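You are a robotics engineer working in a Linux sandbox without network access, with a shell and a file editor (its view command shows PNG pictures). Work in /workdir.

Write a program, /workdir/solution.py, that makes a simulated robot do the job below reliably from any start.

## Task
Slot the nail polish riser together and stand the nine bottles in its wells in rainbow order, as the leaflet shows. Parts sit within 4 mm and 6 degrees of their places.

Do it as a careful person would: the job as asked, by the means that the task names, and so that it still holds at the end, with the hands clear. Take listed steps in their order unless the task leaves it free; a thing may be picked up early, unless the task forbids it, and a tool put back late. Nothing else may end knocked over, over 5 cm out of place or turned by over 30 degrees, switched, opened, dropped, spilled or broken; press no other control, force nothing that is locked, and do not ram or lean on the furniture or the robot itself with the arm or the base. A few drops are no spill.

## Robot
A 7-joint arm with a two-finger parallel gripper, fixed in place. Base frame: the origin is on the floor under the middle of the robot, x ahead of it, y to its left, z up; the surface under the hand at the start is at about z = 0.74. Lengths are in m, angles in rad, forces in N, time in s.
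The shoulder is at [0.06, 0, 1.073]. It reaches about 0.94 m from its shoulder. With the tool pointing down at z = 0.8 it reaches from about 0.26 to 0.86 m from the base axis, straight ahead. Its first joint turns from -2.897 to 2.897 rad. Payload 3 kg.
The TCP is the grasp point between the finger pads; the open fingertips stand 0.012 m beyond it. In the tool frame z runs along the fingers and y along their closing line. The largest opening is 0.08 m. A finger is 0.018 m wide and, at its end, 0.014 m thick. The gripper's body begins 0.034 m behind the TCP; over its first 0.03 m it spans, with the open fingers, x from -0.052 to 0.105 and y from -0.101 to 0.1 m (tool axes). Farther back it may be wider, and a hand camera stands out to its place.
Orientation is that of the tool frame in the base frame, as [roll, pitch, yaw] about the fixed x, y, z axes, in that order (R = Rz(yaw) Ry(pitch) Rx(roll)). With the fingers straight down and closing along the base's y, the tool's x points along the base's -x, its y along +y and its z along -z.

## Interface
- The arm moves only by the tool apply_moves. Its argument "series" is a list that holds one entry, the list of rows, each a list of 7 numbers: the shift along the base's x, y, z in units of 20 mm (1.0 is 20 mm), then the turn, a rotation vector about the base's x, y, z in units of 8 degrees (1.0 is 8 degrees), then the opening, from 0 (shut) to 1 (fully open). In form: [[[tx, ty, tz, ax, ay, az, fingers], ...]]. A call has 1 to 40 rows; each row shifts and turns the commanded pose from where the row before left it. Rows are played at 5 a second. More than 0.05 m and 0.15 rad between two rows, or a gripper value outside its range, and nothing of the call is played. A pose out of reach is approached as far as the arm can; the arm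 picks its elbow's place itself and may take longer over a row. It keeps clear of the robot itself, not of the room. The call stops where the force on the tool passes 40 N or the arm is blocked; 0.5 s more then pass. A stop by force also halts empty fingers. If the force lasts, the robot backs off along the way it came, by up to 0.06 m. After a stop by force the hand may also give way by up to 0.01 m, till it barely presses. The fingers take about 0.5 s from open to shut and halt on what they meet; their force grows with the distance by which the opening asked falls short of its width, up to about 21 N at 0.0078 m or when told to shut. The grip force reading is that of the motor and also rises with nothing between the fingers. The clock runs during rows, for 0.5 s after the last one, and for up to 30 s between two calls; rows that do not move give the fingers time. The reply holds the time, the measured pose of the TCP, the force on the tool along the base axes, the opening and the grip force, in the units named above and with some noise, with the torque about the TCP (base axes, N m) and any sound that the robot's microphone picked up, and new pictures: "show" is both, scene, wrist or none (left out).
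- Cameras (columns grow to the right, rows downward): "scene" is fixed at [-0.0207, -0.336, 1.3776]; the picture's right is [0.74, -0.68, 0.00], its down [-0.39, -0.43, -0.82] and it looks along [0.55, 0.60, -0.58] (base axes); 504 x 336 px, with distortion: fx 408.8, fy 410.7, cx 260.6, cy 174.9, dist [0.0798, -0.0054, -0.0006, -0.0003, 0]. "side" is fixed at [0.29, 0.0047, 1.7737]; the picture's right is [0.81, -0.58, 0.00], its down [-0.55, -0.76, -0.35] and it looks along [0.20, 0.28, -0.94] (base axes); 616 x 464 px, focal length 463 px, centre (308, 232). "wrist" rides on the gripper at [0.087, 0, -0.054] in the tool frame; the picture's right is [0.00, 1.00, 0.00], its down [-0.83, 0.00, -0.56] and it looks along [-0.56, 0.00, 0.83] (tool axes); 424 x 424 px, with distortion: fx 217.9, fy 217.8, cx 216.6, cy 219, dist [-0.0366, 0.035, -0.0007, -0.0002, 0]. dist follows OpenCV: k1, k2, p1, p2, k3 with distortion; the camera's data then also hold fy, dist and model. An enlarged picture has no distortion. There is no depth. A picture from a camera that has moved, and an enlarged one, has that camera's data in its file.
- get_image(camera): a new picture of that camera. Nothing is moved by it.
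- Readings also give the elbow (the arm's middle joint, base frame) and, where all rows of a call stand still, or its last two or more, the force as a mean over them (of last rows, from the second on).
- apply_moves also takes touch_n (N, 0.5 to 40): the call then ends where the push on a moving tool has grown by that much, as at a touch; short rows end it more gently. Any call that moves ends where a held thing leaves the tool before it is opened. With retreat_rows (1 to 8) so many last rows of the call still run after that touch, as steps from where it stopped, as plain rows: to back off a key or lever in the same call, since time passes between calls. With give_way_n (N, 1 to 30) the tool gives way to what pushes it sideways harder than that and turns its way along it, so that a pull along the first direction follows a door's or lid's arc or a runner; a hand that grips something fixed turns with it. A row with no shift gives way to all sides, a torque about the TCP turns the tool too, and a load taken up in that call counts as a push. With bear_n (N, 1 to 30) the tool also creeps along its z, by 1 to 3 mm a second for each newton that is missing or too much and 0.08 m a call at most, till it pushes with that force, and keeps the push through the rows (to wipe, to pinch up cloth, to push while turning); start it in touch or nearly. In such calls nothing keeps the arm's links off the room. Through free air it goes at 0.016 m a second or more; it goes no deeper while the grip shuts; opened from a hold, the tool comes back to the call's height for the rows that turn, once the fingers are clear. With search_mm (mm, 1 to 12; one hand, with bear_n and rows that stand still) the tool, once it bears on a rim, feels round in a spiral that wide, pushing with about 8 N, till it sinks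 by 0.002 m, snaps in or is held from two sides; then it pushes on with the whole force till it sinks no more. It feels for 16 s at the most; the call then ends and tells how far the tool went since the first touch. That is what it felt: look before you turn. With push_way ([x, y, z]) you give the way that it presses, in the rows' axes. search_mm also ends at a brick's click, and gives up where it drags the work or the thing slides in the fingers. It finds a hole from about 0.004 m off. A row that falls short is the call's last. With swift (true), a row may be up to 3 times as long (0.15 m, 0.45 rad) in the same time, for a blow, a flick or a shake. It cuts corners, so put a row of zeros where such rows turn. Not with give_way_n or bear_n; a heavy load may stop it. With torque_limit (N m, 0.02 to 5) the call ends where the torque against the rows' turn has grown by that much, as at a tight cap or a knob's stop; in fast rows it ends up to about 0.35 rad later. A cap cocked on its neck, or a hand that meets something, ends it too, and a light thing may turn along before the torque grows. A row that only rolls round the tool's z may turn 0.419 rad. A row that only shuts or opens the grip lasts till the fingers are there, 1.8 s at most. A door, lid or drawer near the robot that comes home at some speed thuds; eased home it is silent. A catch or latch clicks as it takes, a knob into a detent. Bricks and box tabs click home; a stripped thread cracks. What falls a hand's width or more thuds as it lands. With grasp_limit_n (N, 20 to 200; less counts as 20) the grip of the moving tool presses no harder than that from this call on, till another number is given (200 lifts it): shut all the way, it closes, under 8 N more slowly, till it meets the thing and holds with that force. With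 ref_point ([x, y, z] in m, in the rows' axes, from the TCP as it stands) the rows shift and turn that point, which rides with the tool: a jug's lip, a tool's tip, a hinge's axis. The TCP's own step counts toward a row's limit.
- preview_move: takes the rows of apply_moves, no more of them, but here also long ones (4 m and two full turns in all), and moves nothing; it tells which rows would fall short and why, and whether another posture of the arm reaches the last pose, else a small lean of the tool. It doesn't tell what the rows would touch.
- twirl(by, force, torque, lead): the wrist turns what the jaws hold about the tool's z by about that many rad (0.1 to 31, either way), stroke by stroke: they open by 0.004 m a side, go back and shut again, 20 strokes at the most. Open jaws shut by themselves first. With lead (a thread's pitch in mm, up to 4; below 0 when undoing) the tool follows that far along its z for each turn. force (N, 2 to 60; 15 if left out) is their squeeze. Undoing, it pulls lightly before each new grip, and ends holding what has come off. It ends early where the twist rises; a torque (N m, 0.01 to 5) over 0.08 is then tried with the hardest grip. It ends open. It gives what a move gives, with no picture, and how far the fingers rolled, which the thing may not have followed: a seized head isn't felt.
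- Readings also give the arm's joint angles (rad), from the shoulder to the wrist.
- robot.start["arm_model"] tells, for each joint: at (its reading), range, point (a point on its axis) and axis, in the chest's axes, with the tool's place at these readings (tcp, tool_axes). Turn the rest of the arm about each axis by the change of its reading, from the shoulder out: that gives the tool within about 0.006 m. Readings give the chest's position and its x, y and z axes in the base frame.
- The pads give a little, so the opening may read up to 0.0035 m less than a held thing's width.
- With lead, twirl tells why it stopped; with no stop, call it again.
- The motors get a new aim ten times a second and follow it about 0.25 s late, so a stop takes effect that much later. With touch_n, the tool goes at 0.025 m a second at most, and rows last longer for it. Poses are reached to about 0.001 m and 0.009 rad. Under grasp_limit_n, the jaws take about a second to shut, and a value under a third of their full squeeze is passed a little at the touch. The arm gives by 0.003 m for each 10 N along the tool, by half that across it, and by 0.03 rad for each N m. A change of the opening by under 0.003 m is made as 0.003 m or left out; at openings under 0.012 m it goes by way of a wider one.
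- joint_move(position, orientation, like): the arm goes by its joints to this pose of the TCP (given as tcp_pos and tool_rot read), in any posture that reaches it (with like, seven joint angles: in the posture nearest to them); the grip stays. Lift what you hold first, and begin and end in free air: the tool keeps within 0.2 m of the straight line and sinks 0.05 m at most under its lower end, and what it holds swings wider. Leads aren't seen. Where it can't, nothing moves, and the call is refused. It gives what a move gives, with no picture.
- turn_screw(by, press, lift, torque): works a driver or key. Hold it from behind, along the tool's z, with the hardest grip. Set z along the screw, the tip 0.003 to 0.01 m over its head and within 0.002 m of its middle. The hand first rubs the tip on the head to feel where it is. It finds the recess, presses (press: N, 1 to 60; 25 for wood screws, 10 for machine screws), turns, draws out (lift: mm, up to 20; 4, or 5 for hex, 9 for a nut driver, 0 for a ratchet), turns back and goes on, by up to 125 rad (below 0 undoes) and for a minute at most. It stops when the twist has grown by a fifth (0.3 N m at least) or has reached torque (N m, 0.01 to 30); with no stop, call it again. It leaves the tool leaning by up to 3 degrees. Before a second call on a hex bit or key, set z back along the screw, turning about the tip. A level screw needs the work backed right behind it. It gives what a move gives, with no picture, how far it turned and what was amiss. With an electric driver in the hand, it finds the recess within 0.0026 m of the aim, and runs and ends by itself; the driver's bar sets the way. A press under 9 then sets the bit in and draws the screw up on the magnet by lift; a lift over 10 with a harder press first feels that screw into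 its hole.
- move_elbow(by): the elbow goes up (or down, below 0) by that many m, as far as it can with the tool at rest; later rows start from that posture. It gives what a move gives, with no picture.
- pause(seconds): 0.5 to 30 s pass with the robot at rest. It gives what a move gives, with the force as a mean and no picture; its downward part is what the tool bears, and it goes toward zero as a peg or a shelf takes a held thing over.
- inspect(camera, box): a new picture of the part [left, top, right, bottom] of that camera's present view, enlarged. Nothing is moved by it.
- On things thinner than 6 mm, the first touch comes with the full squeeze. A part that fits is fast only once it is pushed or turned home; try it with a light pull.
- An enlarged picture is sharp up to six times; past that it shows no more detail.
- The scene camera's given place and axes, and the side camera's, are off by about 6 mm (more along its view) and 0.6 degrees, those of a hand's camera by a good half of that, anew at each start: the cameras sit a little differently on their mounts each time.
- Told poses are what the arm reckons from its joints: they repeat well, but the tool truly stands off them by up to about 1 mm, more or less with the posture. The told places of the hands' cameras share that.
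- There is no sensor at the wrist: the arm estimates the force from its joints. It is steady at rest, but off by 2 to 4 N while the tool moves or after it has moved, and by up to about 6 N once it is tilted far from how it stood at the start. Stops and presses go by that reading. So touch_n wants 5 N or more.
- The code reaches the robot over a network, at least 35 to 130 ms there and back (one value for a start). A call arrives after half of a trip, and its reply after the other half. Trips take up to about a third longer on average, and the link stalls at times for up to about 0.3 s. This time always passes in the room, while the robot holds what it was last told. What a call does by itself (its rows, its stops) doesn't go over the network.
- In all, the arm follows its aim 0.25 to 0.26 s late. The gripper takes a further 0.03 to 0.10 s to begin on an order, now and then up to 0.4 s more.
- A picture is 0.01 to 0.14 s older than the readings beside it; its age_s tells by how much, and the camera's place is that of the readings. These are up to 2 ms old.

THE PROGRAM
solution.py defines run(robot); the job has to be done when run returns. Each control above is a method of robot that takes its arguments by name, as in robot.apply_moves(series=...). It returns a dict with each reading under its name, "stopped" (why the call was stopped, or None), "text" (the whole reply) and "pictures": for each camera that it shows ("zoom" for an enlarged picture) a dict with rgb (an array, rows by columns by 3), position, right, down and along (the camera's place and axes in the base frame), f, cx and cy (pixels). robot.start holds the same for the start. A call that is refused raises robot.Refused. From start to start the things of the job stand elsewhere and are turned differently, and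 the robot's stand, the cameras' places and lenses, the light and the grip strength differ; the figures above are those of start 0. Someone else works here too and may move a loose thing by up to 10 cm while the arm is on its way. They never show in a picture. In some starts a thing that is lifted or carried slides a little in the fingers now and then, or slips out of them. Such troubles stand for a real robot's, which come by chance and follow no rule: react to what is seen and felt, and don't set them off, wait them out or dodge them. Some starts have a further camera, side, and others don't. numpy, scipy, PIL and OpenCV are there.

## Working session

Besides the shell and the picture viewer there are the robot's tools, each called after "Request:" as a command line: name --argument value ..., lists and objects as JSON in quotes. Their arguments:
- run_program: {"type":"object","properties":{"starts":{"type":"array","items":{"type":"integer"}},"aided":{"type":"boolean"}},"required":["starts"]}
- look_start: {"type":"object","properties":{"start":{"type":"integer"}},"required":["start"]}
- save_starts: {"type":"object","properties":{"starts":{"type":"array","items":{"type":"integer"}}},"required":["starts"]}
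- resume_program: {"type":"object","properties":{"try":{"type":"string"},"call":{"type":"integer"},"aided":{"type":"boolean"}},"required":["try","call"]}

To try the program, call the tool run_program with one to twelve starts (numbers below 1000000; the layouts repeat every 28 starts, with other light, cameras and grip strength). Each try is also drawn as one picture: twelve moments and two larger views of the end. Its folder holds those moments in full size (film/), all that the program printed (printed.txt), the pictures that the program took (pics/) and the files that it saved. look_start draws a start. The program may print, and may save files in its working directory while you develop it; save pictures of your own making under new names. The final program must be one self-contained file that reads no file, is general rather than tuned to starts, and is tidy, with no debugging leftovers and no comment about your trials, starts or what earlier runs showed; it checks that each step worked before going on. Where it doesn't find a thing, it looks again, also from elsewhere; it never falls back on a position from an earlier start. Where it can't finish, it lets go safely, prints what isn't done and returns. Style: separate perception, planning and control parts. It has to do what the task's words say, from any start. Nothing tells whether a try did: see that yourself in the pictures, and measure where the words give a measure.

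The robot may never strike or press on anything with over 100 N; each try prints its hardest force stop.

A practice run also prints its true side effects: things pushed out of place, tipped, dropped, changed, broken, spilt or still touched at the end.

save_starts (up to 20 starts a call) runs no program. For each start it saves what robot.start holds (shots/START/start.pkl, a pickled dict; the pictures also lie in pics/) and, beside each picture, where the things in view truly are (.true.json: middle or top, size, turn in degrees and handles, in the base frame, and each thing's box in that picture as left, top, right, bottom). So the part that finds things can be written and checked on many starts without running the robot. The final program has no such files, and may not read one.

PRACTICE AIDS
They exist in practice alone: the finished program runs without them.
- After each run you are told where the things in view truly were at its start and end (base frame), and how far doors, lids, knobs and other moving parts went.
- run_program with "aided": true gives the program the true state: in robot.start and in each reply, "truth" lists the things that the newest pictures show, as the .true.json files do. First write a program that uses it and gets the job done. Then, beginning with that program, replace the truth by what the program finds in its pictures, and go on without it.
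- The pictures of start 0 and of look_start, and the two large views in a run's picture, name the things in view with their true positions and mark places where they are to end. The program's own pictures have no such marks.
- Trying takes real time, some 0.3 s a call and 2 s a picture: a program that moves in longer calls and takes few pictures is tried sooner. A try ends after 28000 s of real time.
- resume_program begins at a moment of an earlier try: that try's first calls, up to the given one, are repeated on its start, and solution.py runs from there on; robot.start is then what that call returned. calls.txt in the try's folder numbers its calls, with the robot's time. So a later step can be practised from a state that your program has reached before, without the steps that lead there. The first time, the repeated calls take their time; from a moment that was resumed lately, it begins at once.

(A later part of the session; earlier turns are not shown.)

```bash
cd /workdir && cat src/30_find.py src/35_world.py
```

```text
# Against the grey felt: each polish's hue, how far a hue may differ from it (degrees), and its chroma.
PAINTS = {"red": (0, 15, 0.4), "orange": (19, 11, 0.55), "yellow": (48, 11, 0.55), "green": (118, 40, 0.2),
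          "teal": (181, 25, 0.25), "blue": (231, 22, 0.36), "purple": (275, 24, 0.28), "pink": (329, 19, 0.28)}


def warmth(image):
    """How much redder than blue each pixel is: high for wood, near zero for felt."""
    return (image[..., 0] - image[..., 2]) / (image.sum(-1) + 30)


def tint(view, name):
    """How far each pixel looks like a polish, "white" plastic, a white "ridge" or a "hollow" in wood: 0 to 1."""
    def surroundings(image, operation, span):
        size = int(span * view.f / (view.eye[2] - TABLE_Z)) | 1
        return np.maximum(cv2.morphologyEx(image, operation, np.ones((size, size), np.uint8)), 0.01)

    if name not in view.cache:
        hue, saturation, value = cv2.split(cv2.cvtColor(view.image / view.camera.grey, cv2.COLOR_RGB2HSV))
        chroma = saturation * value
        woody = ramp(np.abs(hue - 33), 30, 15) * ramp(saturation, 0.08, 0.18)
        if name == "white":
            likeness = ramp(value, 1.05, 1.35) * ramp(chroma, 0.32, 0.22) * (1 - woody)
        elif name == "ridge":
            likeness = tint(view, "white") * ramp(value / surroundings(value, cv2.MORPH_OPEN, 20 * MM), 1.1, 1.3)
        elif name == "hollow":
            likeness = woody * ramp(value / surroundings(value, cv2.MORPH_CLOSE, 45 * MM), 0.86, 0.68)
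        elif name == "black":
            likeness = ramp(value, 0.78, 0.52) * ramp(chroma, 0.18, 0.11)
        else:
            middle, width, vivid = PAINTS[name]
            likeness = ramp(np.abs((hue - middle + 180) % 360 - 180), width, 0.55 * width)
            likeness *= ramp(chroma, 0.6 * vivid, vivid)
        view.cache[name] = likeness
    return view.cache[name]


def find_felt(views):
    """The felt board, as the grey rectangle with wood around it: its pose, +y away from the robot, and a score."""
    grid = Grid(np.eye(4), (-0.8, 1.5), (-1.4, 1.4), 10 * MM)
    warm, shown = grid.blend(views, lambda view: cv2.GaussianBlur(warmth(view.image), (0, 0), 1.0), TABLE_Z + 4 * MM)
    rim = FELT.edges[::2]
    inner, outer = rim[:, POINT] - 15 * MM * rim[:, FLANK], rim[:, POINT] + 15 * MM * rim[:, FLANK]
    near = np.linalg.norm(grid.points(0)[..., :2], axis=-1) < 1.0
    best = (-1, None)
    for yaw in np.arange(0, 180, 1.5) * DEG:
        layers = zip(*(grid.gather(image, offsets, yaw) for image in (warm, shown) for offsets in (inner, outer)))
        score = near * sum(np.clip((wood - felt) / 0.06, -1, 1) * a * b for felt, wood, a, b in layers) / len(rim)
        if score.max() > best[0]:
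            best = (score.max(), grid.pose(*np.unravel_index(score.argmax(), score.shape), TABLE_Z, yaw))
    score, pose = best
    return (pose if pose[:2, 1] @ pose[:2, 3] > 0 else pose @ flat_pose(0, 0, 0, np.pi)), score


def felt_grey(views, felt):
    """The felt's colour in these views: that of its pixels which are neither wood nor polish."""
    grid = Grid(felt, (-0.42, 0.42), (-0.15, 0.15), 5 * MM)
    colours = np.vstack([image[shown > 0] for image, shown in (grid.redraw(v, v.image, FELT_Z) for v in views)])
    warm = warmth(colours)
    return np.median(colours[np.abs(warm - np.percentile(warm, 30)) < 0.01], axis=0).astype(np.float32)


def table_grid(felt, cell=3 * MM):
    return Grid(felt, TABLE_X, TABLE_Y, cell)


def find_cloth(views, felt):
    """The cloth, as a block round the red area that is too large for a bottle; None if there is none."""
    grid = table_grid(felt, 6 * MM)
    red = grid.blend(views, lambda view: tint(view, "red"), TABLE_Z + 30 * MM)[0] > 0.4
    red = cv2.morphologyEx(cv2.dilate(red.astype(np.uint8), None), cv2.MORPH_OPEN, np.ones((12, 12), np.uint8))
    rows, columns = np.nonzero(red)
    if not len(rows):
        return None
    xs, ys = (ticks[[found.min(), found.max()]] / MM for ticks, found in ((grid.xs, columns), (grid.ys, rows)))
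    return Thing("cloth", Shape([box(xs, ys, (0, 70), 12)]), felt)


@dataclass
class Pattern:
    """How a part that rests in a certain way is spotted: a tint, and points (mm) with and without it."""
    tint: str
    marked: list
    plain: list
    rest: np.ndarray = field(default_factory=pose_of)
    turn: float = np.pi


def spots(xs, ys, zs):
    return list(itertools.product(xs, ys, zs))


def standing_panel():
    tops = [(y + dy, z + dz) for y, z in zip(STEP_Y / MM, TREAD_Z / MM) for dy, dz in ((-17, 0), (-3, 15), (3, 15), (17, 0))]
    return Pattern("ridge", [(0, y, z) for y, z in tops], [(x, y, z) for x in (-13, 13) for y, z in tops],
                   shifted(resting(PANEL, 0, 0), UP * HOLDER_FLOOR), 2 * np.pi)


def fallen_panel(about_x, about_y, end_up=0):
    tops = [(y + dy, z + dz) for y, z in zip(STEP_Y / MM, TREAD_Z / MM) for dy, dz in ((-17, 0), (0, 15), (17, 0))]
    inside = [(y, z - 6) for y, z in tops] + [(y, 6) for y in range(-68, 69, 34)] + [(68, 30), (68, 55)]
    outside = [(y, z + 9) for y, z in tops] + [(y, -9) for y in range(-68, 69, 34)] + [(84, 20), (84, 60), (-84, 12)]
    return Pattern("white", [(0, y, z) for y, z in inside], [(0, y, z) for y, z in outside],
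                   resting(PANEL, about_x, about_y, end_up), 2 * np.pi)


def shelf_pattern(about_x, about_y):
    wells, z = spots((-68, -52, -8, 8, 52, 68), (-8, 8), [16]), 16
    if abs(about_x) > 90:
        wells, z = [], 0
    return Pattern("hollow", wells + spots((-105, 105), (-4, 0, 4), [z]),
                   spots((-88, -30, 30, 88), (-14, 0, 14), [z]) + spots((-105, 105), (-16, 16), [z]),
                   resting(SHELF, about_x, about_y), 2 * np.pi if about_y or about_x % 180 else np.pi)


# How each shape usually rests, and how else it may have come to rest after a fall.
PATTERNS = {
    BASE: [Pattern("hollow", spots((-105, 105), range(-66, 67, 22), [16]),
                   spots((-116, -93, 93, 116), range(-66, 67, 33), [16]) + spots((-105, 105), (-82, 82), [16]))],
    SHELF: [shelf_pattern(0, 0)],
    PANEL: [standing_panel(), fallen_panel(0, -90), fallen_panel(0, 90)],
}
ODD_PATTERNS = {
    BASE: [],
    SHELF: [shelf_pattern(*turns) for turns in ((180, 0), (0, 11), (0, 22), (0, 33), (25, 0), (55, 0), (85, 0),
                                                (25, 15), (-25, 15), (180, 11), (180, 22))],
    PANEL: [fallen_panel(0, side * lean, end_up) for side in (-1, 1)
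            for lean, end_up in ((20, 0), (45, 0), (70, 0), (110, 0), (90, -22), (90, 22), (60, -22), (60, 22))],
}


def scan(views, grid, pattern, level, count, taken=()):
    """The poses on this level, outside the things `taken`, at which the pattern shows best; with their scores."""
    points = moved(pattern.rest, np.array(pattern.marked + pattern.plain) * MM)
    weights = np.repeat([1 / len(pattern.marked), -1 / len(pattern.plain)], [len(pattern.marked), len(pattern.plain)])
    heights = np.round(points[:, 2] / (4 * MM)) * 4 * MM
    layers = {z: grid.blend(views, lambda view: tint(view, pattern.tint), level + z)[0] for z in set(heights)}
    yaws = np.arange(0, pattern.turn, 3 * DEG)
    scores = np.array([sum(float(weight) * layer for z, image in layers.items() for weight, layer in
                           zip(weights[heights == z], grid.gather(image, points[heights == z], yaw))) for yaw in yaws])
    best, found = scores.max(0), []
    promising = best > 0.15
    best[promising] *= room_at(grid.points(level + heights.mean())[promising], taken) > 9 * MM
    for _ in range(count):
        row, column = np.unravel_index(best.argmax(), best.shape)
        found.append((best[row, column], grid.pose(row, column, level, yaws[scores[:, row, column].argmax()]) @ pattern.rest))
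        cv2.circle(best, (int(column), int(row)), int(20 * MM / grid.cell), -1, -1)
    return [(score, pose) for score, pose in found if score > 0.15]


def overlaps(thing, others):
    """Whether the thing would take up room that another one has."""
    return any(gap_between(thing, other) < -3.5 * MM for other in others if other.name != thing.name)


def find_parts(shape, views, felt, others, count, levels=(FELT_Z - 2 * MM,), odd=False):
    """The poses of up to `count` parts of this shape that aren't among the other things; if `odd`, of fallen ones."""
    def is_new(pose, things):
        return not any(thing.shape is shape and distance(thing.pose, pose) < 15 * MM for thing in things)

    patterns, tries, least, spread = ((ODD_PATTERNS, 3, 0.3, (5, 5, 7, 10, 10, 4)) if odd else
                                      (PATTERNS, 10, 0.5, (3, 3, 4, 3, 3, 3)))
    candidates, found = [], []
    for pattern, level in itertools.product(patterns[shape], levels):
        for score, pose in scan(views, table_grid(felt), pattern, level, tries, others if odd else ()):
            if score > least and is_new(pose, others):
                result = fit(Thing("part", shape, pose), views, others, spread)
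                if result.match > shape.match and result.shown > 0.3:
                    candidates.append((score * result.match, result.pose))
    for _, pose in sorted(candidates, key=lambda candidate: -candidate[0]):
        part = Thing("part %d" % len(found), shape, pose)
        if len(found) < count and is_new(pose, others + found) and not overlaps(part, others + found):
            found.append(part)
    return [part.pose for part in found]


def holder_under(panels):
    """The pose of the holder, if these two panels stand in it; else None."""
    first, second = panels
    offset = inverse(first) @ second
    if np.abs(np.abs(offset[:3, 3]) - (48 * MM, 0, 0)).max() > 10 * MM or max(tilt_of(first), tilt_of(second)) > 8 * DEG:
        return None
    middle = moved(first, (offset[0, 3] / 2, 10 * MM, 0))
    return flat_pose(middle[0], middle[1], FELT_Z, yaw_of(first[:3, 0]))


def bottle_colours(bottle, views, others):
    """How well the views show the bottle's polish where its body would be, and white where its cap would be."""
    others = [other for other in others if other.name != bottle.name]
    seen = []
    for name, local, screens in ((bottle.name, BODY_POINTS, [CAP]), ("white", CAP_POINTS, [CAP_DOT, BOTTLE.solids[0]])):
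        points, values = moved(bottle.pose, local), [[0.3]]
        for view in views:
            eye, pixels = moved(inverse(bottle.pose), view.eye), view.project(points)
            clear = (sample(view.clear, pixels) > 0.99) & in_sight(view, points, others, 1 * MM)
            for screen in screens:
                clear &= ~screen.blocks(eye, local, 1 * MM)
            values.append(sample(tint(view, name), pixels[clear]))
        seen.append(np.concatenate(values).mean())
    return seen


def bottle_attitudes(middle, level):
    """The ways a bottle can lean or lie with the middle of its body over this point."""
    for tilt, out in itertools.product(np.array([20, 42, 65, 90]) * DEG, spokes(24)):
        axis = out * np.sin(tilt) + UP * np.cos(tilt)
        foot = middle - 18 * MM * axis
        yield axis_pose((foot[0], foot[1], level + BOTTLE_RADIUS * np.sin(tilt)), axis)


def bottle_credit(bottle, match, views, others):
    """How sure it is that this bottle is where a fit with this match has put it."""
    body, cap = bottle_colours(bottle, views, others)
    return match * ramp(body, 0.15, 0.5) * ramp(cap, 0.3, 0.65)


def find_bottle(colour, views, felt, others, levels=(FELT_Z - 3 * MM,)):
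    """The pose of the bottle of this colour, or None."""
    others = [other for other in others if other.name != colour]
    disc = [(*point[:2], 18) for point in np.vstack([spokes(8) * 11, spokes(4) * 5])]
    pattern = Pattern(colour, disc, [(*point[:2], 18) for point in spokes(12) * 34], turn=DEG)
    places = [pose for level in levels for _, pose in scan(views, table_grid(felt), pattern, level, 10, others)]
    guesses = itertools.chain([(places, 4)], ((bottle_attitudes(place[:3, 3], place[2, 3]), 9) for place in places[:6]))
    best = (0.45, None)
    for poses, sway in guesses:
        rated = [(np.prod(bottle_colours(Thing(colour, BOTTLE, pose), views, [])), pose) for pose in poses]
        for rating, pose in sorted(rated, key=lambda entry: -entry[0])[:3]:
            if rating > 0.1 and best[0] < 0.6:
                result = fit(Thing(colour, BOTTLE, pose), views, others, (4, 4, 4, sway, sway, sway))
                bottle = Thing(colour, BOTTLE, result.pose)
                credit = bottle_credit(bottle, result.match, views, others)
                if credit > best[0] and not overlaps(bottle, others):
                    best = (credit, result.pose)
        if best[0] >= 0.6:
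            break
    return best[1]


@dataclass(eq=False)
class Place:
    """Where a part belongs, in the frame of the riser's base, and how deep it goes in there."""
    name: str
    shape: Shape
    pose: np.ndarray
    depth: float

    def takes(self, part):
        return part.shape is self.shape and (self.shape is not BOTTLE or part.name == self.name)


def leaflet_places():
    """The places in the leaflet's order: panels, shelves, then the bottles row by row from the top."""
    floor = BOARD - SLOT_DEPTH
    places = [Place(side + " panel", PANEL, pose_of((x, 0, floor)), SLOT_DEPTH)
              for side, x in (("left", -SLOT_X), ("right", SLOT_X))]
    places += [Place(level + " shelf", SHELF, pose_of((0, y, floor + z)), TAB_HEIGHT)
               for level, y, z in zip(("bottom", "middle", "top"), STEP_Y, TREAD_Z)]
    places += [Place(colour, BOTTLE, pose_of((x, y, floor + z + BOARD - WELL_DEPTH)), WELL_DEPTH)
               for row, y, z in zip(RAINBOW, STEP_Y[::-1], TREAD_Z[::-1]) for colour, x in zip(row, WELL_X)]
    return places


PLACES = leaflet_places()


class World:
    """What is believed about the table and everything on it, and how pictures keep that up to date."""

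    def __init__(self, felt):
        self.set_felt(felt)
        self.base = Thing("base", BASE, felt, lost=True)
        self.parts = [Thing("panel %d" % i, PANEL, felt, lost=True) for i in (1, 2)]
        self.parts += [Thing("shelf %d" % i, SHELF, felt, lost=True) for i in (1, 2, 3)]
        self.parts += [Thing(colour, BOTTLE, felt, lost=True) for colour in COLOURS]
        self.clutter = {}
        self.held, self.hold = None, None      # the part in the hand, and its pose in the tool frame

    def set_felt(self, felt):
        """Sets the felt's pose, and with it the floor of the work and the leaflet that leans behind it."""
        self.felt = felt
        self.floor = [Thing("felt", FELT, felt), Thing("table", Shape([box((-2e3, 2e3), (-2e3, 2e3), (-99, 0), 2e3)]), felt)]
        self.leaflet = Thing("leaflet", Shape([box((-450, 450), (0, 200), (0, 330), 500)]),
                             felt @ pose_of((0, FELT_HALF[1] + 10 * MM, 0), (-25 * DEG, 0, 0)))

    def things(self, without=()):
        """Everything on the table whose place is known, but for what the hand holds."""
        return [thing for thing in [self.base] + self.parts + list(self.clutter.values())
                if not thing.lost and thing is not self.held and thing not in without]

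    def load(self, tool):
        """The held part as it is with the hand at this pose, or None."""
        return self.held and self.held.at(tool @ self.hold)

    def missing(self):
        return [thing for thing in [self.base] + self.parts if thing.lost]

    def occupant(self, place):
        """The part that sits in this place, or None."""
        for part in self.things():
            if place.takes(part):
                pose = self.base.pose @ place.pose
                if distance(part.pose, pose) < 4.5 * MM and mismatch(part.shape, part.pose, pose)[1] < 7 * DEG:
                    return part
        return None

    def riser(self):
        """The base and the parts that sit in their places on it."""
        return [self.base] + [part for part in map(self.occupant, PLACES) if part]

    def loose(self):
        riser = self.riser()
        return [part for part in self.things(without=riser) if part in self.parts]

    def carriers(self, place):
        """The parts that a part rests on in this place."""
        below = {PANEL: [], SHELF: PLACES[:2], BOTTLE: [other for other in PLACES[2:5] if other.pose[1, 3] == place.pose[1, 3]]}
        return [(other, part) for other in below[place.shape] if (part := self.occupant(other))]

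    def seat(self, place):
        """The pose that a part gets in this place, going by the parts that carry it."""
        nominal = self.base.pose @ place.pose
        seats = [aligned(part.shape, part.pose, nominal) @ inverse(other.pose) for other, part in self.carriers(place)]
        if len(seats) != 2:
            return seats[0] @ place.pose if seats else nominal
        left, right = (moved(seat @ place.pose, (x, 0, TAB_HEIGHT / 2)) for seat, x in zip(seats, (-SLOT_X, SLOT_X)))
        across, up = unit(right - left), nominal[:3, 2]
        return frame_of((left + right) / 2 - up * TAB_HEIGHT / 2, across, np.cross(up, across), up)

    def take(self, part, tool, grip):
        """Notes that the hand has closed on a part, which the pads centre between them."""
        self.held, self.hold = part, inverse(grip)
        self.hold[[0, 2], 3] = (inverse(tool) @ aligned(part.shape, part.pose, tool @ self.hold))[[0, 2], 3]

    def measure(self, part, views, spread, doubt=0.05):
        """Fits a part near where it is believed to be. Returns whether it is there; None if it is out of sight."""
        others = self.things(without=[part])
        result = refit(part, views, others, spread)
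        if result.count < 25:
            return None
        there = result.match > part.shape.match - doubt
        if there and part.shape is BOTTLE:
            there = bottle_colours(part.at(result.pose), views, others)[0] > 0.2
        if there:
            part.pose = result.pose
        return bool(there)

    def measure_hold(self, view):
        """Fits the held part in the hand, where it may have slid or swung. Returns whether it is there."""
        def attempt(slide, spread):
            guess = self.load(shifted(view.tool, -UP * slide * MM))
            return fit(guess, [view], self.things(), spread, view.tool, held=True)

        self.held.pose = view.tool @ self.hold
        best = attempt(0, (1.5, 0.4, 1, 0.5, 1.5, 0.5))
        if best.count < 50:
            return True                     # mostly hidden; the fingers' width tells that it is there
        results = []
        if best.match < 0.8:
            results += [attempt(slide, (4, 0.5, 4, 0.7, 6, 0.7)) for slide in (0, 7, 14, 21)]
        if max(result.match for result in [best] + results) < 0.7:
            results.append(attempt(8, (12, 1, 12, 2, 25, 2)))
        best = max([best] + [result for result in results if result.count > 50 and result.match > best.match + 0.05],
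                   key=lambda result: result.match)
        # A bottle's cap is centred better by the pads than by a picture, which only tells whether it has slid.
        change = np.linalg.norm(moved(best.pose - self.held.pose, self.held.shape.corners), axis=1).max()
        if best.match > 0.6 and (self.held.shape is not BOTTLE or change > 2.5 * MM):
            self.held.pose, self.hold = best.pose, inverse(view.tool) @ best.pose
        return best.match > 0.6

    def measure_riser(self, views, spread, but=None):
        """As `measure`, for the base and everything that sits on it, as one; the part `but` is left out."""
        members = [member for member in self.riser() if member is not but]
        riser = joined("riser", members)
        result = refit(riser, views, self.things(without=members), spread)
        if result.count < 25:
            return None
        there = result.match > riser.shape.match
        if not there:
            result = refit(self.base, views, self.things(), spread)
            there = result.match > BASE.match and result.count > 40
        if there:
            self.carry_along(members, result.pose)
        return bool(there)

    @staticmethod
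    def carry_along(members, pose):
        change = pose @ inverse(members[0].pose)
        for member in members:
            member.pose = change @ member.pose

    def review(self, view):
        """Marks as lost every loose part that this view ought to show well, and doesn't."""
        for part in self.loose():
            outline = Outline(view, part, self.things(without=[part]))
            if len(outline) > 0.5 * outline.possible and outline.scale.mean() > 0.6 / MM:
                pose = part.pose
                part.lost = self.measure(part, [view], (1.5, 1.5, 1, 0.5, 0.5, 0.5)) is False
                if distance(part.pose, pose) < 4 * MM:
                    part.pose = pose        # one look from the side tells less than the looks that found it

    def recheck(self, views):
        """Measures the parts anew in these views, and marks as lost those that are no longer there."""
        if not self.base.lost and self.measure_riser(views, (4, 4, 1, 1, 1, 2)) is False:
            self.base.lost = True
        for part in self.loose():
            part.lost = self.measure(part, views, (3, 3, 2, 2, 2, 2)) is False
        proven = []         # a part that carries another one is there
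        for place in reversed(PLACES if not self.base.lost else []):
            if part := self.occupant(place):
                part.lost = part not in proven and self.measure(part, views, (1, 1, 1, 1, 1, 1), doubt=0.1) is False
                proven += [] if part.lost else [carrier for _, carrier in self.carriers(place)]

    def find_base(self, views):
        """Looks for the base, bare or with what had been fitted to it."""
        members = self.riser()
        others = self.things(without=members)
        if len(members) == 1:
            poses = find_parts(BASE, views, self.felt, others, 1)
        else:
            riser = joined("riser", members)
            shifts = sorted(itertools.product(np.arange(-90, 91, 30) * MM, repeat=2), key=np.linalg.norm)
            fits = (fit(riser.at(shifted(riser.pose, (*shift, 0))), views[-2:], others, (12, 12, 2, 1, 1, 8)) for shift in shifts)
            poses = itertools.islice((result.pose for result in fits if result.match > 0.62 and result.count > 100), 1)
        for pose in poses:
            away = flat_pose(0, 0, 0, yaw_of(pose[:3, 3]) - np.pi / 2)
            self.carry_along(members, aligned(BASE, pose, away) if len(members) == 1 else pose)
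            self.base.lost = False

    def find_first_base(self, views):
        """Looks for the base in one view at a time, as views don't agree before their camera is calibrated."""
        for view in views:
            if self.base.lost:
                self.find_base([view])

    def find_surroundings(self, views):
        self.set_felt(fit(self.floor[0], views, [self.base], (8, 8, 0, 0, 0, 1.2)).pose)
        if cloth := find_cloth(views, self.felt):
            self.clutter["cloth"] = cloth

    def find_in_places(self, views):
        """Looks for lost parts that have dropped into a place of the riser or onto its rim."""
        for place, rim in itertools.product(PLACES, (False, True)):
            carriers = self.carriers(place)
            others = self.things(without=[self.base] + [carrier for _, carrier in carriers])
            for part in self.missing() if carriers or place.shape is PANEL else ():
                guess = part.at(shifted(self.seat(place), UP * place.depth * rim))
                if part.shape is place.shape and not overlaps(guess, others):
                    if self.measure(guess, views, (2, 2, 3, 3, 3, 2), doubt=0) and not overlaps(guess, others):
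                        part.pose, part.lost = guess.pose, False
                        others.append(part)

    def find(self, views, thorough=False):
        """Looks for the lost things in these views; if `thorough`, also for fallen ones and on top of the riser."""
        if self.base.lost:
            self.find_base(views)
        if thorough and not self.base.lost:
            self.find_in_places(views)
        levels = [FELT_Z - 2 * MM] + [FELT_Z + z for z in (BOARD, *(TREAD_Z + 22 * MM)) if thorough]
        for odd, shape in itertools.product((False, True)[:1 + thorough], (SHELF, PANEL)):
            wanted = [part for part in self.missing() if part.shape is shape]
            others = self.things(without=self.clutter.values())
            poses = find_parts(shape, views, self.felt, others, len(wanted), levels[:3] if odd else levels, odd) if wanted else []
            for part, pose in zip(wanted, poses):
                part.pose, part.lost = pose, False
            if shape is PANEL and len(poses) == 2 and (holder := holder_under(poses)) is not None:
                self.clutter["holder"] = Thing("holder", HOLDER, holder)
        for bottle in self.missing():
            pose = find_bottle(bottle.name, views, self.felt, self.things(), levels) if bottle.shape is BOTTLE else None
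            if pose is not None:
                bottle.pose, bottle.lost = pose, False
```

```bash
cd /workdir && cat src/40_reach.py src/45_plan.py
```

```text
# ======================================================================================
# Planning
# ======================================================================================

class Reach:
    """The arm's kinematics with the elbow up, to tell which poses it reaches with room to spare."""

    def __init__(self, start):
        model = start["arm_model"]
        chest = frame_of(start["chest position"], *start["chest axes"])
        self.at = np.array(model["at"])
        self.points = moved(chest, model["point"])
        self.axes = unit(model["axis"]) @ chest[:3, :3].T
        self.tool = chest @ frame_of(model["tcp"], *model["tool_axes"])
        self.low, self.high = np.array(model["range"]).T
        self.low += (0.2, 0.15, 0.3, 0.55, 0.3, 0.15, 0.08)
        self.high -= (0.2, 0.15, 0.3, 0.08, 0.3, 0.2, 0.08)

    def forward(self, joints):
        """For each row of joint angles: the tool's pose, and every joint's place and axis."""
        chain = np.tile(np.eye(4), (len(joints), 1, 1))
        points, axes = [], []
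        for point, axis, angles in zip(self.points, self.axes, (joints - self.at).T):
            points.append(chain[:, :3, :3] @ point + chain[:, :3, 3])
            axes.append(chain[:, :3, :3] @ axis)
            step = np.tile(np.eye(4), (len(joints), 1, 1))
            step[:, :3, :3] = Rotation.from_rotvec(np.outer(angles, axis)).as_matrix()
            step[:, :3, 3] = point - step[:, :3, :3] @ point
            chain = chain @ step
        return chain @ self.tool, np.stack(points, 1), np.stack(axes, 1)

    def solve(self, poses):
        """For each pose: the least spare joint travel (below zero if out of reach), and the joints' places."""
        poses = np.array(poses)
        bearings = np.arctan2(poses[:, 1, 3], poses[:, 0, 3])
        joints = np.tile([0, 0.3, 0, 1.9, 0, 1.1, 0.0], (len(poses), 1))
        joints[:, 0] = bearings
        joints[:, 6] = bearings - np.array([tool_angles(pose)[0] for pose in poses])
        damping = np.diag([3e-4, 3e-4, 6e-3, 3e-4, 6e-4, 3e-4, 3e-4])
        for _ in range(30):
            tools, points, axes = self.forward(joints)
            turns = Rotation.from_matrix(poses[:, :3, :3] @ tools[:, :3, :3].transpose(0, 2, 1)).as_rotvec()
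            errors = np.hstack([poses[:, :3, 3] - tools[:, :3, 3], 0.3 * turns])
            if np.abs(errors).max() < 1 * MM:
                break
            rates = np.concatenate([np.cross(axes, tools[:, None, :3, 3] - points), 0.3 * axes], -1)
            steps = np.linalg.solve(rates @ rates.transpose(0, 2, 1) + damping, rates @ errors[..., None])
            joints += np.clip(steps[..., 0], -0.35, 0.35)
        spare = np.minimum(joints - self.low, self.high - joints).min(1)
        spare = np.minimum(spare, 4 * (np.linalg.norm(points[:, 4, :2], axis=1) - 0.25))    # wrist from the body
        return np.where(np.abs(errors).max(1) < 3 * MM, spare, -1.0), points


HOVER = 80 * MM                     # the hand looks at a part, or at its place, from this far above it
CRUISE_Z = FELT_Z + BOTTLE_HEIGHT + 15 * MM    # fingers and load cross the table at this height at least
EYE = np.array([87, 0, -54]) * MM   # the camera's place on the hand
ROOMY = 12 * MM                     # more clearance than this is no better


class Space:
    """Tells how far the hand, the arm and a load stay from the given things and from the surroundings."""

    def __init__(self, world, things):
        self.world = world
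        self.points = np.vstack([moved(thing.pose, thing.shape.skin) for thing in things] + [np.zeros((0, 3))])

    def near(self, point, radius):
        return self.points[(np.abs(self.points - point) < radius).all(1)]

    def hand(self, tool, opening):
        solids = hand_solids(round(opening / MM))
        corners = moved(tool, np.vstack([solid.corners for solid in solids]))
        if room_at(corners, self.world.floor).min() < 0.9 * MM:
            return -1.0
        local = moved(inverse(tool), self.points)
        local = local[(np.abs(local[:, :2]) < 0.14).all(1) & (local[:, 2] < 0.045)]
        gaps = [solid.gap(local).min(initial=np.inf) for solid in solids]
        return min(*gaps, room_at(corners, [self.world.leaflet]).min() - 8 * MM)

    def forearm(self, joints):
        along = np.linspace(joints[3], joints[4], 6)
        gaps = [np.linalg.norm(self.near(point, 0.1) - point, axis=1).min(initial=np.inf) for point in along]
        return min(*gaps, room_at(along, self.world.floor + [self.world.leaflet]).min()) - 75 * MM

    def sight(self, tool, target):
        """How far the line from the hand's camera to just short of the target passes from everything."""
        eye = moved(tool, EYE)
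        line = eye + np.outer(np.linspace(0.1, 0.7, 9), target - eye)
        return np.linalg.norm(self.near(line[4], 0.08)[:, None] - line, axis=-1).min(initial=np.inf)

    def load(self, part):
        return min(room_at(self.near(part.middle, part.shape.radius + 30 * MM), [part]).min(initial=np.inf),
                   room_at(moved(part.pose, part.shape.corners), [self.world.leaflet]).min())


@dataclass(eq=False)
class Grip:
    """A way to hold a part: the hand's pose in the part's frame, the width between the pads, and a cost."""
    pose: np.ndarray
    width: float
    cost: float


def tip_grip(edge, heading, pitch, width, cost):
    """A slanted grip with the fingertips' lower edge at this point; in mm and degrees."""
    pose = tool_pose((0, 0, 0), heading * DEG, pitch * DEG)
    return Grip(shifted(pose, (np.array(edge) - pose[:3, :3] @ (-9, 0, 12)) * MM), width * MM, cost)


def panel_grips():
    """By the faces of the high end; or, lying flat, by the sides of the highest tab."""
    standing = [Grip(tool_pose((0, y * MM, z * MM), heading * DEG, pitch * DEG), 8 * MM, cost + abs(pitch) / 30)
                for y, z, heading, cost in ((36, 74, 90, 0), (50, 78, 90, 0.5), (36, 74, -90, 2))
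                for pitch in (0, -15, 15, -30, 30)]
    return standing + [tip_grip((side * depth, 50, z), heading, pitch, 16, 5 - depth)
                       for side, heading in ((-1, 180), (1, 0)) for depth in (2.8, 1.5, 0.2)
                       for pitch, z in ((-45, 92.5), (-55, 95.5), (-62, 98.7), (-90, 103.5))]


def shelf_grips():
    """Across its width from above; by the web between two wells when it is far off; or by an end, to turn it over."""
    level = [Grip(tool_pose((x * MM, 0, BOARD + abs(pitch) / 15 * MM), 0, pitch * DEG), 46 * MM, (x / 45) ** 2 + abs(pitch) / 30)
             for x in (0, -20, 20, -40, 40, -60, 60, -85, 85) for pitch in (0, -12, 12, -24, 24, -36, 36)]
    by_web = [tip_grip((x, y, 8.5), 90, pitch, 31, 5) for x in (-30, 30) for y, pitch in ((3.6, 32), (1.3, 40), (-0.8, 48))]
    by_end = [tip_grip((96, 0, z), heading, pitch, 46, 7) for z, heading, pitch in ((2.5, 0, 45), (13.5, 180, -135))]
    on_edge = [Grip(pose_of(UP * BOARD / 2, (side * np.pi / 2, 0, 0)) @ tip_grip((96, 0, 0), 0, 45, 0, 0).pose, BOARD, 7)
               for side in (-1, 1)]
    return level + by_web + by_end + on_edge


def bottle_grips():
    """By the cap, from above or at a slant that lets it be picked up lying and put down standing; or by the body."""
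    steep = [Grip(tool_pose((0, 0, 68 * MM), 0, pitch * DEG), 17.5 * MM, abs(pitch) / 30) for pitch in (0, -10, 10, -22, 22)]
    slanted = [Grip(tool_pose((np.sign(pitch) * 3 * MM, 0, 65 * MM), 0, pitch * DEG), 17.5 * MM, 1)
               for pitch in (-35, 35, -42, 42, -50, 50, -58, 58, -66, 66)]
    return steep + slanted + [Grip(tool_pose((0, 0, 22 * MM), 0, pitch * DEG), 30 * MM, 3) for pitch in (-90, 90)]


GRIPS = {PANEL: panel_grips(), SHELF: shelf_grips(), BOTTLE: bottle_grips()}
# The ways to set a part down: as it goes into the riser, and in between when it has to be turned for that.
UPRIGHT = {shape: [flat_pose(0, 0, 0, yaw * DEG) for yaw in range(0, turn, 45)]
           for shape, turn in ((PANEL, 360), (SHELF, 180), (BOTTLE, 45))}
SIDEWAYS = {shape: [flat_pose(0, 0, 0, yaw * DEG) @ resting(shape, 0, side) for yaw in range(0, 360, 45) for side in sides]
            for shape, sides in ((PANEL, (-90, 90)), (SHELF, (90,)), (BOTTLE, (90,)))}


@dataclass
class Stance:
    """The hand at a part: the part's pose, the hand's pose, how far the fingers open there, and a cost."""
    part: np.ndarray
    tool: np.ndarray
    opening: float
    cost: float


def spun(shape, poses):
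    """The (cost, pose) pairs with all their twins; a twin costs the more, the farther it is turned."""
    turning = 0.3 * (shape is BOTTLE)
    return [(cost + turning * (1 - twin[0, 0]), pose @ twin) for cost, pose in poses for twin in twins(shape)]


def best_stance(reach, space, shape, poses, grip, margins):
    """Of the part's (cost, pose) pairs, the one at which the hand has this grip most easily; None if it can't."""
    options = []
    for cost, pose in spun(shape, poses):
        tool = pose @ grip.pose
        lean = np.arccos(np.clip(-tool[2, 2], -1, 1))
        if lean < 68 * DEG and abs(tool[2, 1]) < 0.2:
            options.append((cost + lean / (60 * DEG) + 5 * abs(tool[2, 1]), pose, tool))
    if not options:
        return None
    spare, joints = reach.solve([shifted(tool, UP * lift) for lift in (0, HOVER) for _, _, tool in options])
    spare = spare.reshape(2, -1).min(0)
    costs = np.array([option[0] for option in options]) + 2 * ramp(spare, 0.25, 0)
    best = None
    for i in [i for i in np.argsort(costs) if spare[i] > 0][:60]:
        if best and costs[i] >= best.cost:
            break
        _, pose, tool = options[i]
        rooms = [min(space.hand(tool, grip.width + 2 * margin), margin + 4 * MM) for margin in margins]
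        opening = grip.width + 2 * margins[np.argmax(rooms)]
        room = min(max(rooms), space.forearm(joints[i]))
        if room > 1.5 * MM:
            room = min(room, *(space.hand(shifted(tool, UP * lift), opening) for lift in (15 * MM, 35 * MM, 60 * MM)))
        cost = costs[i] + 3 * ramp(room, min(ROOMY, max(margins) + 4 * MM), 0) ** 2
        cost += 2 * ramp(space.sight(tool, moved(pose, shape.middle)), 14 * MM, 4 * MM)
        if room > 1.5 * MM and (best is None or cost < best.cost):
            best = Stance(pose, tool, opening, cost)
    return best


def pick_stance(reach, space, part, grip):
    pose = part.pose
    if part.shape is BOTTLE:
        heading = yaw_of(pose[:3, 2] if tilt_of(pose) > 5 * DEG else pose[:3, 3])
        pose = aligned(BOTTLE, pose, flat_pose(0, 0, 0, heading))
    return best_stance(reach, space, part.shape, [(0, pose)], grip, np.array([8, 6, 4, 2.5]) * MM)


def put_stance(reach, space, shape, goals, grip):
    return best_stance(reach, space, shape, goals, grip, [4 * MM])


@dataclass
class Move:
    """A part's way, in one grip, from where it is to its place or else to a free spot."""
    part: Thing
    grip: Grip
    pick: Stance
    put: Stance
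    cost: float
    place: Place = None
    setbacks: int = 0

    def call_off(self):
        """Sends the part back to where it came from."""
        self.place, self.put.part = None, self.pick.part


def plan_move(reach, part, goals, space, tried=()):
    """The easiest move of the part to one of the (cost, pose) goals, or None."""
    lifted = [space.load(part.at(shifted(part.pose, UP * lift))) for lift in (0, 10 * MM, 25 * MM, 50 * MM)]
    if min(lifted) < min(lifted[0], 0) - 2.5 * MM:
        return None
    best = None
    costs = {grip: grip.cost + 0.3 * tried.count((part.name, grip)) ** 2 for grip in GRIPS[part.shape]}
    for grip, cost in sorted(costs.items(), key=lambda entry: entry[1]):
        limit = best.cost if best else np.inf
        pick = pick_stance(reach, space, part, grip) if cost < limit else None
        put = put_stance(reach, space, part.shape, goals, grip) if pick and cost + pick.cost < limit else None
        if put and cost + pick.cost + put.cost < limit:
            best = Move(part, grip, pick, put, cost + pick.cost + put.cost)
    return best


def free_spots(world, part, rests=UPRIGHT, away_from=None):
    """(cost, pose) pairs at which the part can be set down on the felt or the table, well clear of all else."""
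    grid = Grid(world.felt, (-0.44, 0.44), (-0.34, 0.14), 20 * MM)
    spots = grid.points(0).reshape(-1, 3)
    radii = np.linalg.norm(spots[:, :2], axis=1)
    spots = spots[(radii > 0.38) & (radii < 0.74)]
    if away_from is not None:
        spots = spots[np.linalg.norm((spots - away_from.middle)[:, :2], axis=1) > 0.17]
    places = []
    for rest in rests[part.shape]:
        turned = flat_pose(0, 0, 0, yaw_of(world.felt[:3, 0])) @ rest
        outline = spots[:, None] + moved(turned, part.shape.skin[::len(part.shape.skin) // 40]) * (1, 1, 0)
        inset = (FELT_HALF - np.abs(moved(inverse(world.felt), outline)[..., :2])).min(-1)
        on_felt, on_table = inset.min(1) > 12 * MM, inset.max(1) < -12 * MM
        room = room_at(outline + UP * (FELT_Z + 8 * MM), world.things(without=[part])).min(1)
        room = np.minimum(room, room_at(outline + UP * (FELT_Z + 8 * MM), [world.base]).min(1) - 35 * MM)
        room = np.minimum(room, moved(inverse(world.felt), outline)[..., 1].min(1) - TABLE_Y[0])
        for i in np.flatnonzero((on_felt | on_table) & (room > 30 * MM)):
            pose = shifted(turned, spots[i] + UP * (FELT_Z if on_felt[i] else TABLE_Z))
            places.append((2 * ramp(room[i], 0.09, 0.03) + 2 * distance(pose, part.pose) + 0.3 * on_table[i], pose))
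    chosen = []
    for cost, pose in sorted(places, key=lambda place: place[0]):
        if all(distance(pose, other) > 70 * MM or not np.allclose(pose[:3, :3], other[:3, :3]) for _, other in chosen):
            chosen.append((cost, pose))
            if len(chosen) == 12 + 3 * len(rests[part.shape]):
                break
    return chosen


def poses_between(a, b, stride, swing):
    """Poses from after `a` to `b`, at most `stride` and about `swing` apart, turning within the wrist's range."""
    start, end = tool_angles(a), tool_angles(b)
    count = int(max(1, np.ceil(distance(a, b) / stride), np.ceil(np.abs(end - start).sum() / swing)))
    return [tool_pose(a[:3, 3] + t * (b[:3, 3] - a[:3, 3]), *(start + t * (end - start)))
            for t in np.arange(1, count + 1) / count]


class Planner:
    """Chooses what to move next and by which way, from what the world model holds."""

    def __init__(self, reach, world):
        self.reach, self.world = reach, world
        self.tried = []     # the (part name, grip) pairs used so far; the same again costs more

    def space(self, *without):
        return Space(self.world, self.world.things(without=without))

    def open_places(self):
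        """The empty places of the leaflet's first step that isn't done."""
        for step in (PLACES[:2], PLACES[2:3], PLACES[3:4], PLACES[4:5], PLACES[5:8], PLACES[8:11], PLACES[11:]):
            if places := [place for place in step if not self.world.occupant(place)]:
                return places
        return []

    def next_move(self):
        """The next move of the job, a move that makes it possible, or None."""
        tasks = [(part, place) for place in self.open_places() for part in self.world.loose() if place.takes(part)]
        move = self.out_of_the_way() if len(self.world.riser()) == 1 else self.straighten()
        if move is None:
            moves = [self.into_place(part, place, self.space(part)) for part, place in tasks]
            move = min(filter(None, moves), key=lambda move: move.cost, default=None)
        for part, place in tasks:
            move = move or self.regrip(part, place, self.space(part)) or self.unblock(part, place)
        return move

    def straighten(self):
        """A move that puts a panel which leans in its slot back in upright, or None."""
        world = self.world
        for place in PLACES[:2] if len(world.riser()) <= 3 else ():
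            panel = world.occupant(place)
            if panel and mismatch(PANEL, panel.pose, world.seat(place))[1] > 3 * DEG:
                if sum(name == panel.name for name, _ in self.tried) < 4:
                    return self.into_place(panel, place, self.space(panel))
        return None

    def seat_for(self, part, place):
        """The place's seat as a list of goals, which is empty while a loose part lies in the way."""
        seat = self.world.seat(place)
        in_the_way = [other for other in self.world.loose() if other is not part
                      and any(gap_between(part.at(shifted(seat, UP * lift)), other) < 0 for lift in (0, 40 * MM))]
        return [] if in_the_way else [(0, seat)]

    def into_place(self, part, place, space):
        move = plan_move(self.reach, part, self.seat_for(part, place), space, self.tried)
        if move:
            move.place = place
        return move

    def set_aside(self, part, space, away_from=None):
        return plan_move(self.reach, part, free_spots(self.world, part, away_from=away_from), space, self.tried)

    def regrip(self, part, place, space):
        """A move to a free spot from which the part can go on; it may have to be laid another way first."""
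        onward = self.space(part)
        spots = [spot for spot in free_spots(self.world, part) if self.into_place(part.at(spot[1]), place, onward)]
        move = plan_move(self.reach, part, spots, space, self.tried)
        if move is None and tilt_of(part.pose) > 20 * DEG:
            turned = [spot for spot in free_spots(self.world, part, SIDEWAYS)
                      if plan_move(self.reach, part.at(spot[1]), spots[:4], onward)]
            move = plan_move(self.reach, part, turned, space, self.tried)
        return move

    def unblock(self, part, place):
        """A move that takes away a loose part which keeps the hand from this one."""
        loose = [other for other in self.world.loose() if other is not part]
        bare = self.space(part, *loose)
        wish = self.into_place(part, place, bare) or self.regrip(part, place, bare)
        if wish is None:
            return None

        def room(other):
            space = Space(self.world, [other])
            return min(space.hand(wish.pick.tool, wish.pick.opening), space.hand(wish.put.tool, wish.put.opening),
                       space.load(part.at(shifted(part.pose, UP * 20 * MM))), space.load(part.at(wish.put.part)))

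        for other in sorted(loose, key=room):
            move = self.set_aside(other, self.space(other), part) if room(other) < 40 * MM else None
            if move:
                return move
        return None

    def out_of_the_way(self):
        """A move for a part that would be much harder to get at once the riser stands beside it, or None."""
        def effort(part, things):
            space = Space(self.world, things)
            stances = ((grip, pick_stance(self.reach, space, part, grip)) for grip in GRIPS[part.shape])
            return min((grip.cost + stance.cost for grip, stance in stances if stance), default=np.inf)

        base = self.world.base
        for part in self.world.loose():
            if part.shape is not PANEL and gap_between(part, base) < 0.1:
                before = PLACES[:4] if part.shape is SHELF else [place for place in PLACES if place.name != part.name]
                riser = [Thing(place.name, place.shape, base.pose @ place.pose) for place in before]
                if effort(part, [base] + riser) > effort(part, [base]) + 3:
                    if move := self.set_aside(part, self.space(part)):
                        return move
        return None

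    def put_down(self, move):
        """Plans the second half of the move anew for the way its part is really held. Returns whether there is one."""
        world, space = self.world, self.space()
        grip = Grip(inverse(world.hold), move.grip.width, 0)
        goals = self.seat_for(move.part, move.place) if move.place else [(0, move.put.part)]
        put = put_stance(self.reach, space, move.part.shape, goals, grip)
        if put is None or not (move.place or space.load(move.part.at(put.part)) > 10 * MM):
            return self.put_away(move)
        move.put = put
        return True

    def put_away(self, move, away_from=None):
        """Sends the held part to a free spot instead. Returns whether there is one."""
        part, grip = move.part, Grip(inverse(self.world.hold), move.grip.width, 0)
        spots = [(cost + extra, pose) for rests, extra in ((UPRIGHT, 0), (SIDEWAYS, 3))
                 for cost, pose in free_spots(self.world, part, rests, away_from)]
        put = put_stance(self.reach, self.space(), part.shape, spots, grip)
        move.place, move.put = None, put or move.put
        return put is not None

    def are_free(self, poses, opening, margin):
        """For each pose, whether the arm reaches it and stays this far from everything, also a little lower."""
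        space = self.space()
        spare, joints = self.reach.solve(poses)
        for pose, travel, links in zip(poses, spare, joints):
            lower = shifted(pose, -UP * 15 * MM)
            load = self.world.load(lower)
            yield (travel > -0.05 and min(space.hand(lower, opening), space.forearm(links)) > margin
                   and (load is None or min(space.load(load), lowest_of(load) - FELT_Z) > margin))

    def path(self, start, end, opening):
        """Waypoints that lead up, across and down to `end`, as low as is safe; None if no height will do."""
        load = self.world.load(start)
        hanging = start[2, 3] - lowest_of(load) if load else 20 * MM
        lowest = CRUISE_Z + hanging if distance(start, end) > 30 * MM else 0
        middle = (start[:3, 3] + end[:3, 3]) / 2
        detour = tool_pose((*unit(middle[:2]) * 0.52, 0), (tool_angles(start)[0] + tool_angles(end)[0]) / 2)
        for corners in ([start, end], [start, detour, end]):
            for height in np.arange(max(start[2, 3], end[2, 3], lowest), 1.25, 15 * MM):
                level = [shifted(pose, UP * (height - pose[2, 3])) for pose in corners]
                poses = [pose for a, b in zip(level, level[1:]) for pose in poses_between(a, b, 30 * MM, 0.2)]
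                if all(self.are_free(poses, opening, 8 * MM)):
                    return level + [end]
        return None

    def viewpoint(self, eye, target, away, heading, pitch):
        """A pose of the hand near this heading and pitch with `target` this far ahead of its camera, or None."""
        options = sorted(itertools.product((0, -30, 30, -60, 60), (0, -10, 10, -20, 20, -32, 32)),
                         key=lambda change: abs(change[0]) / 2 + abs(change[1]))
        poses = [tool_pose((0, 0, 0), heading + turn * DEG, pitch + lean * DEG) for turn, lean in options]
        poses = [shifted(pose, target - moved(pose @ eye, UP * away)) for pose in poses]
        poses = [pose for pose, spare in zip(poses, self.reach.solve(poses)[0]) if spare > 0.05 and pose[2, 3] > TABLE_Z + 0.17]
        return next(itertools.compress(poses, self.are_free(poses, OPEN, 30 * MM)), None) if poses else None
```

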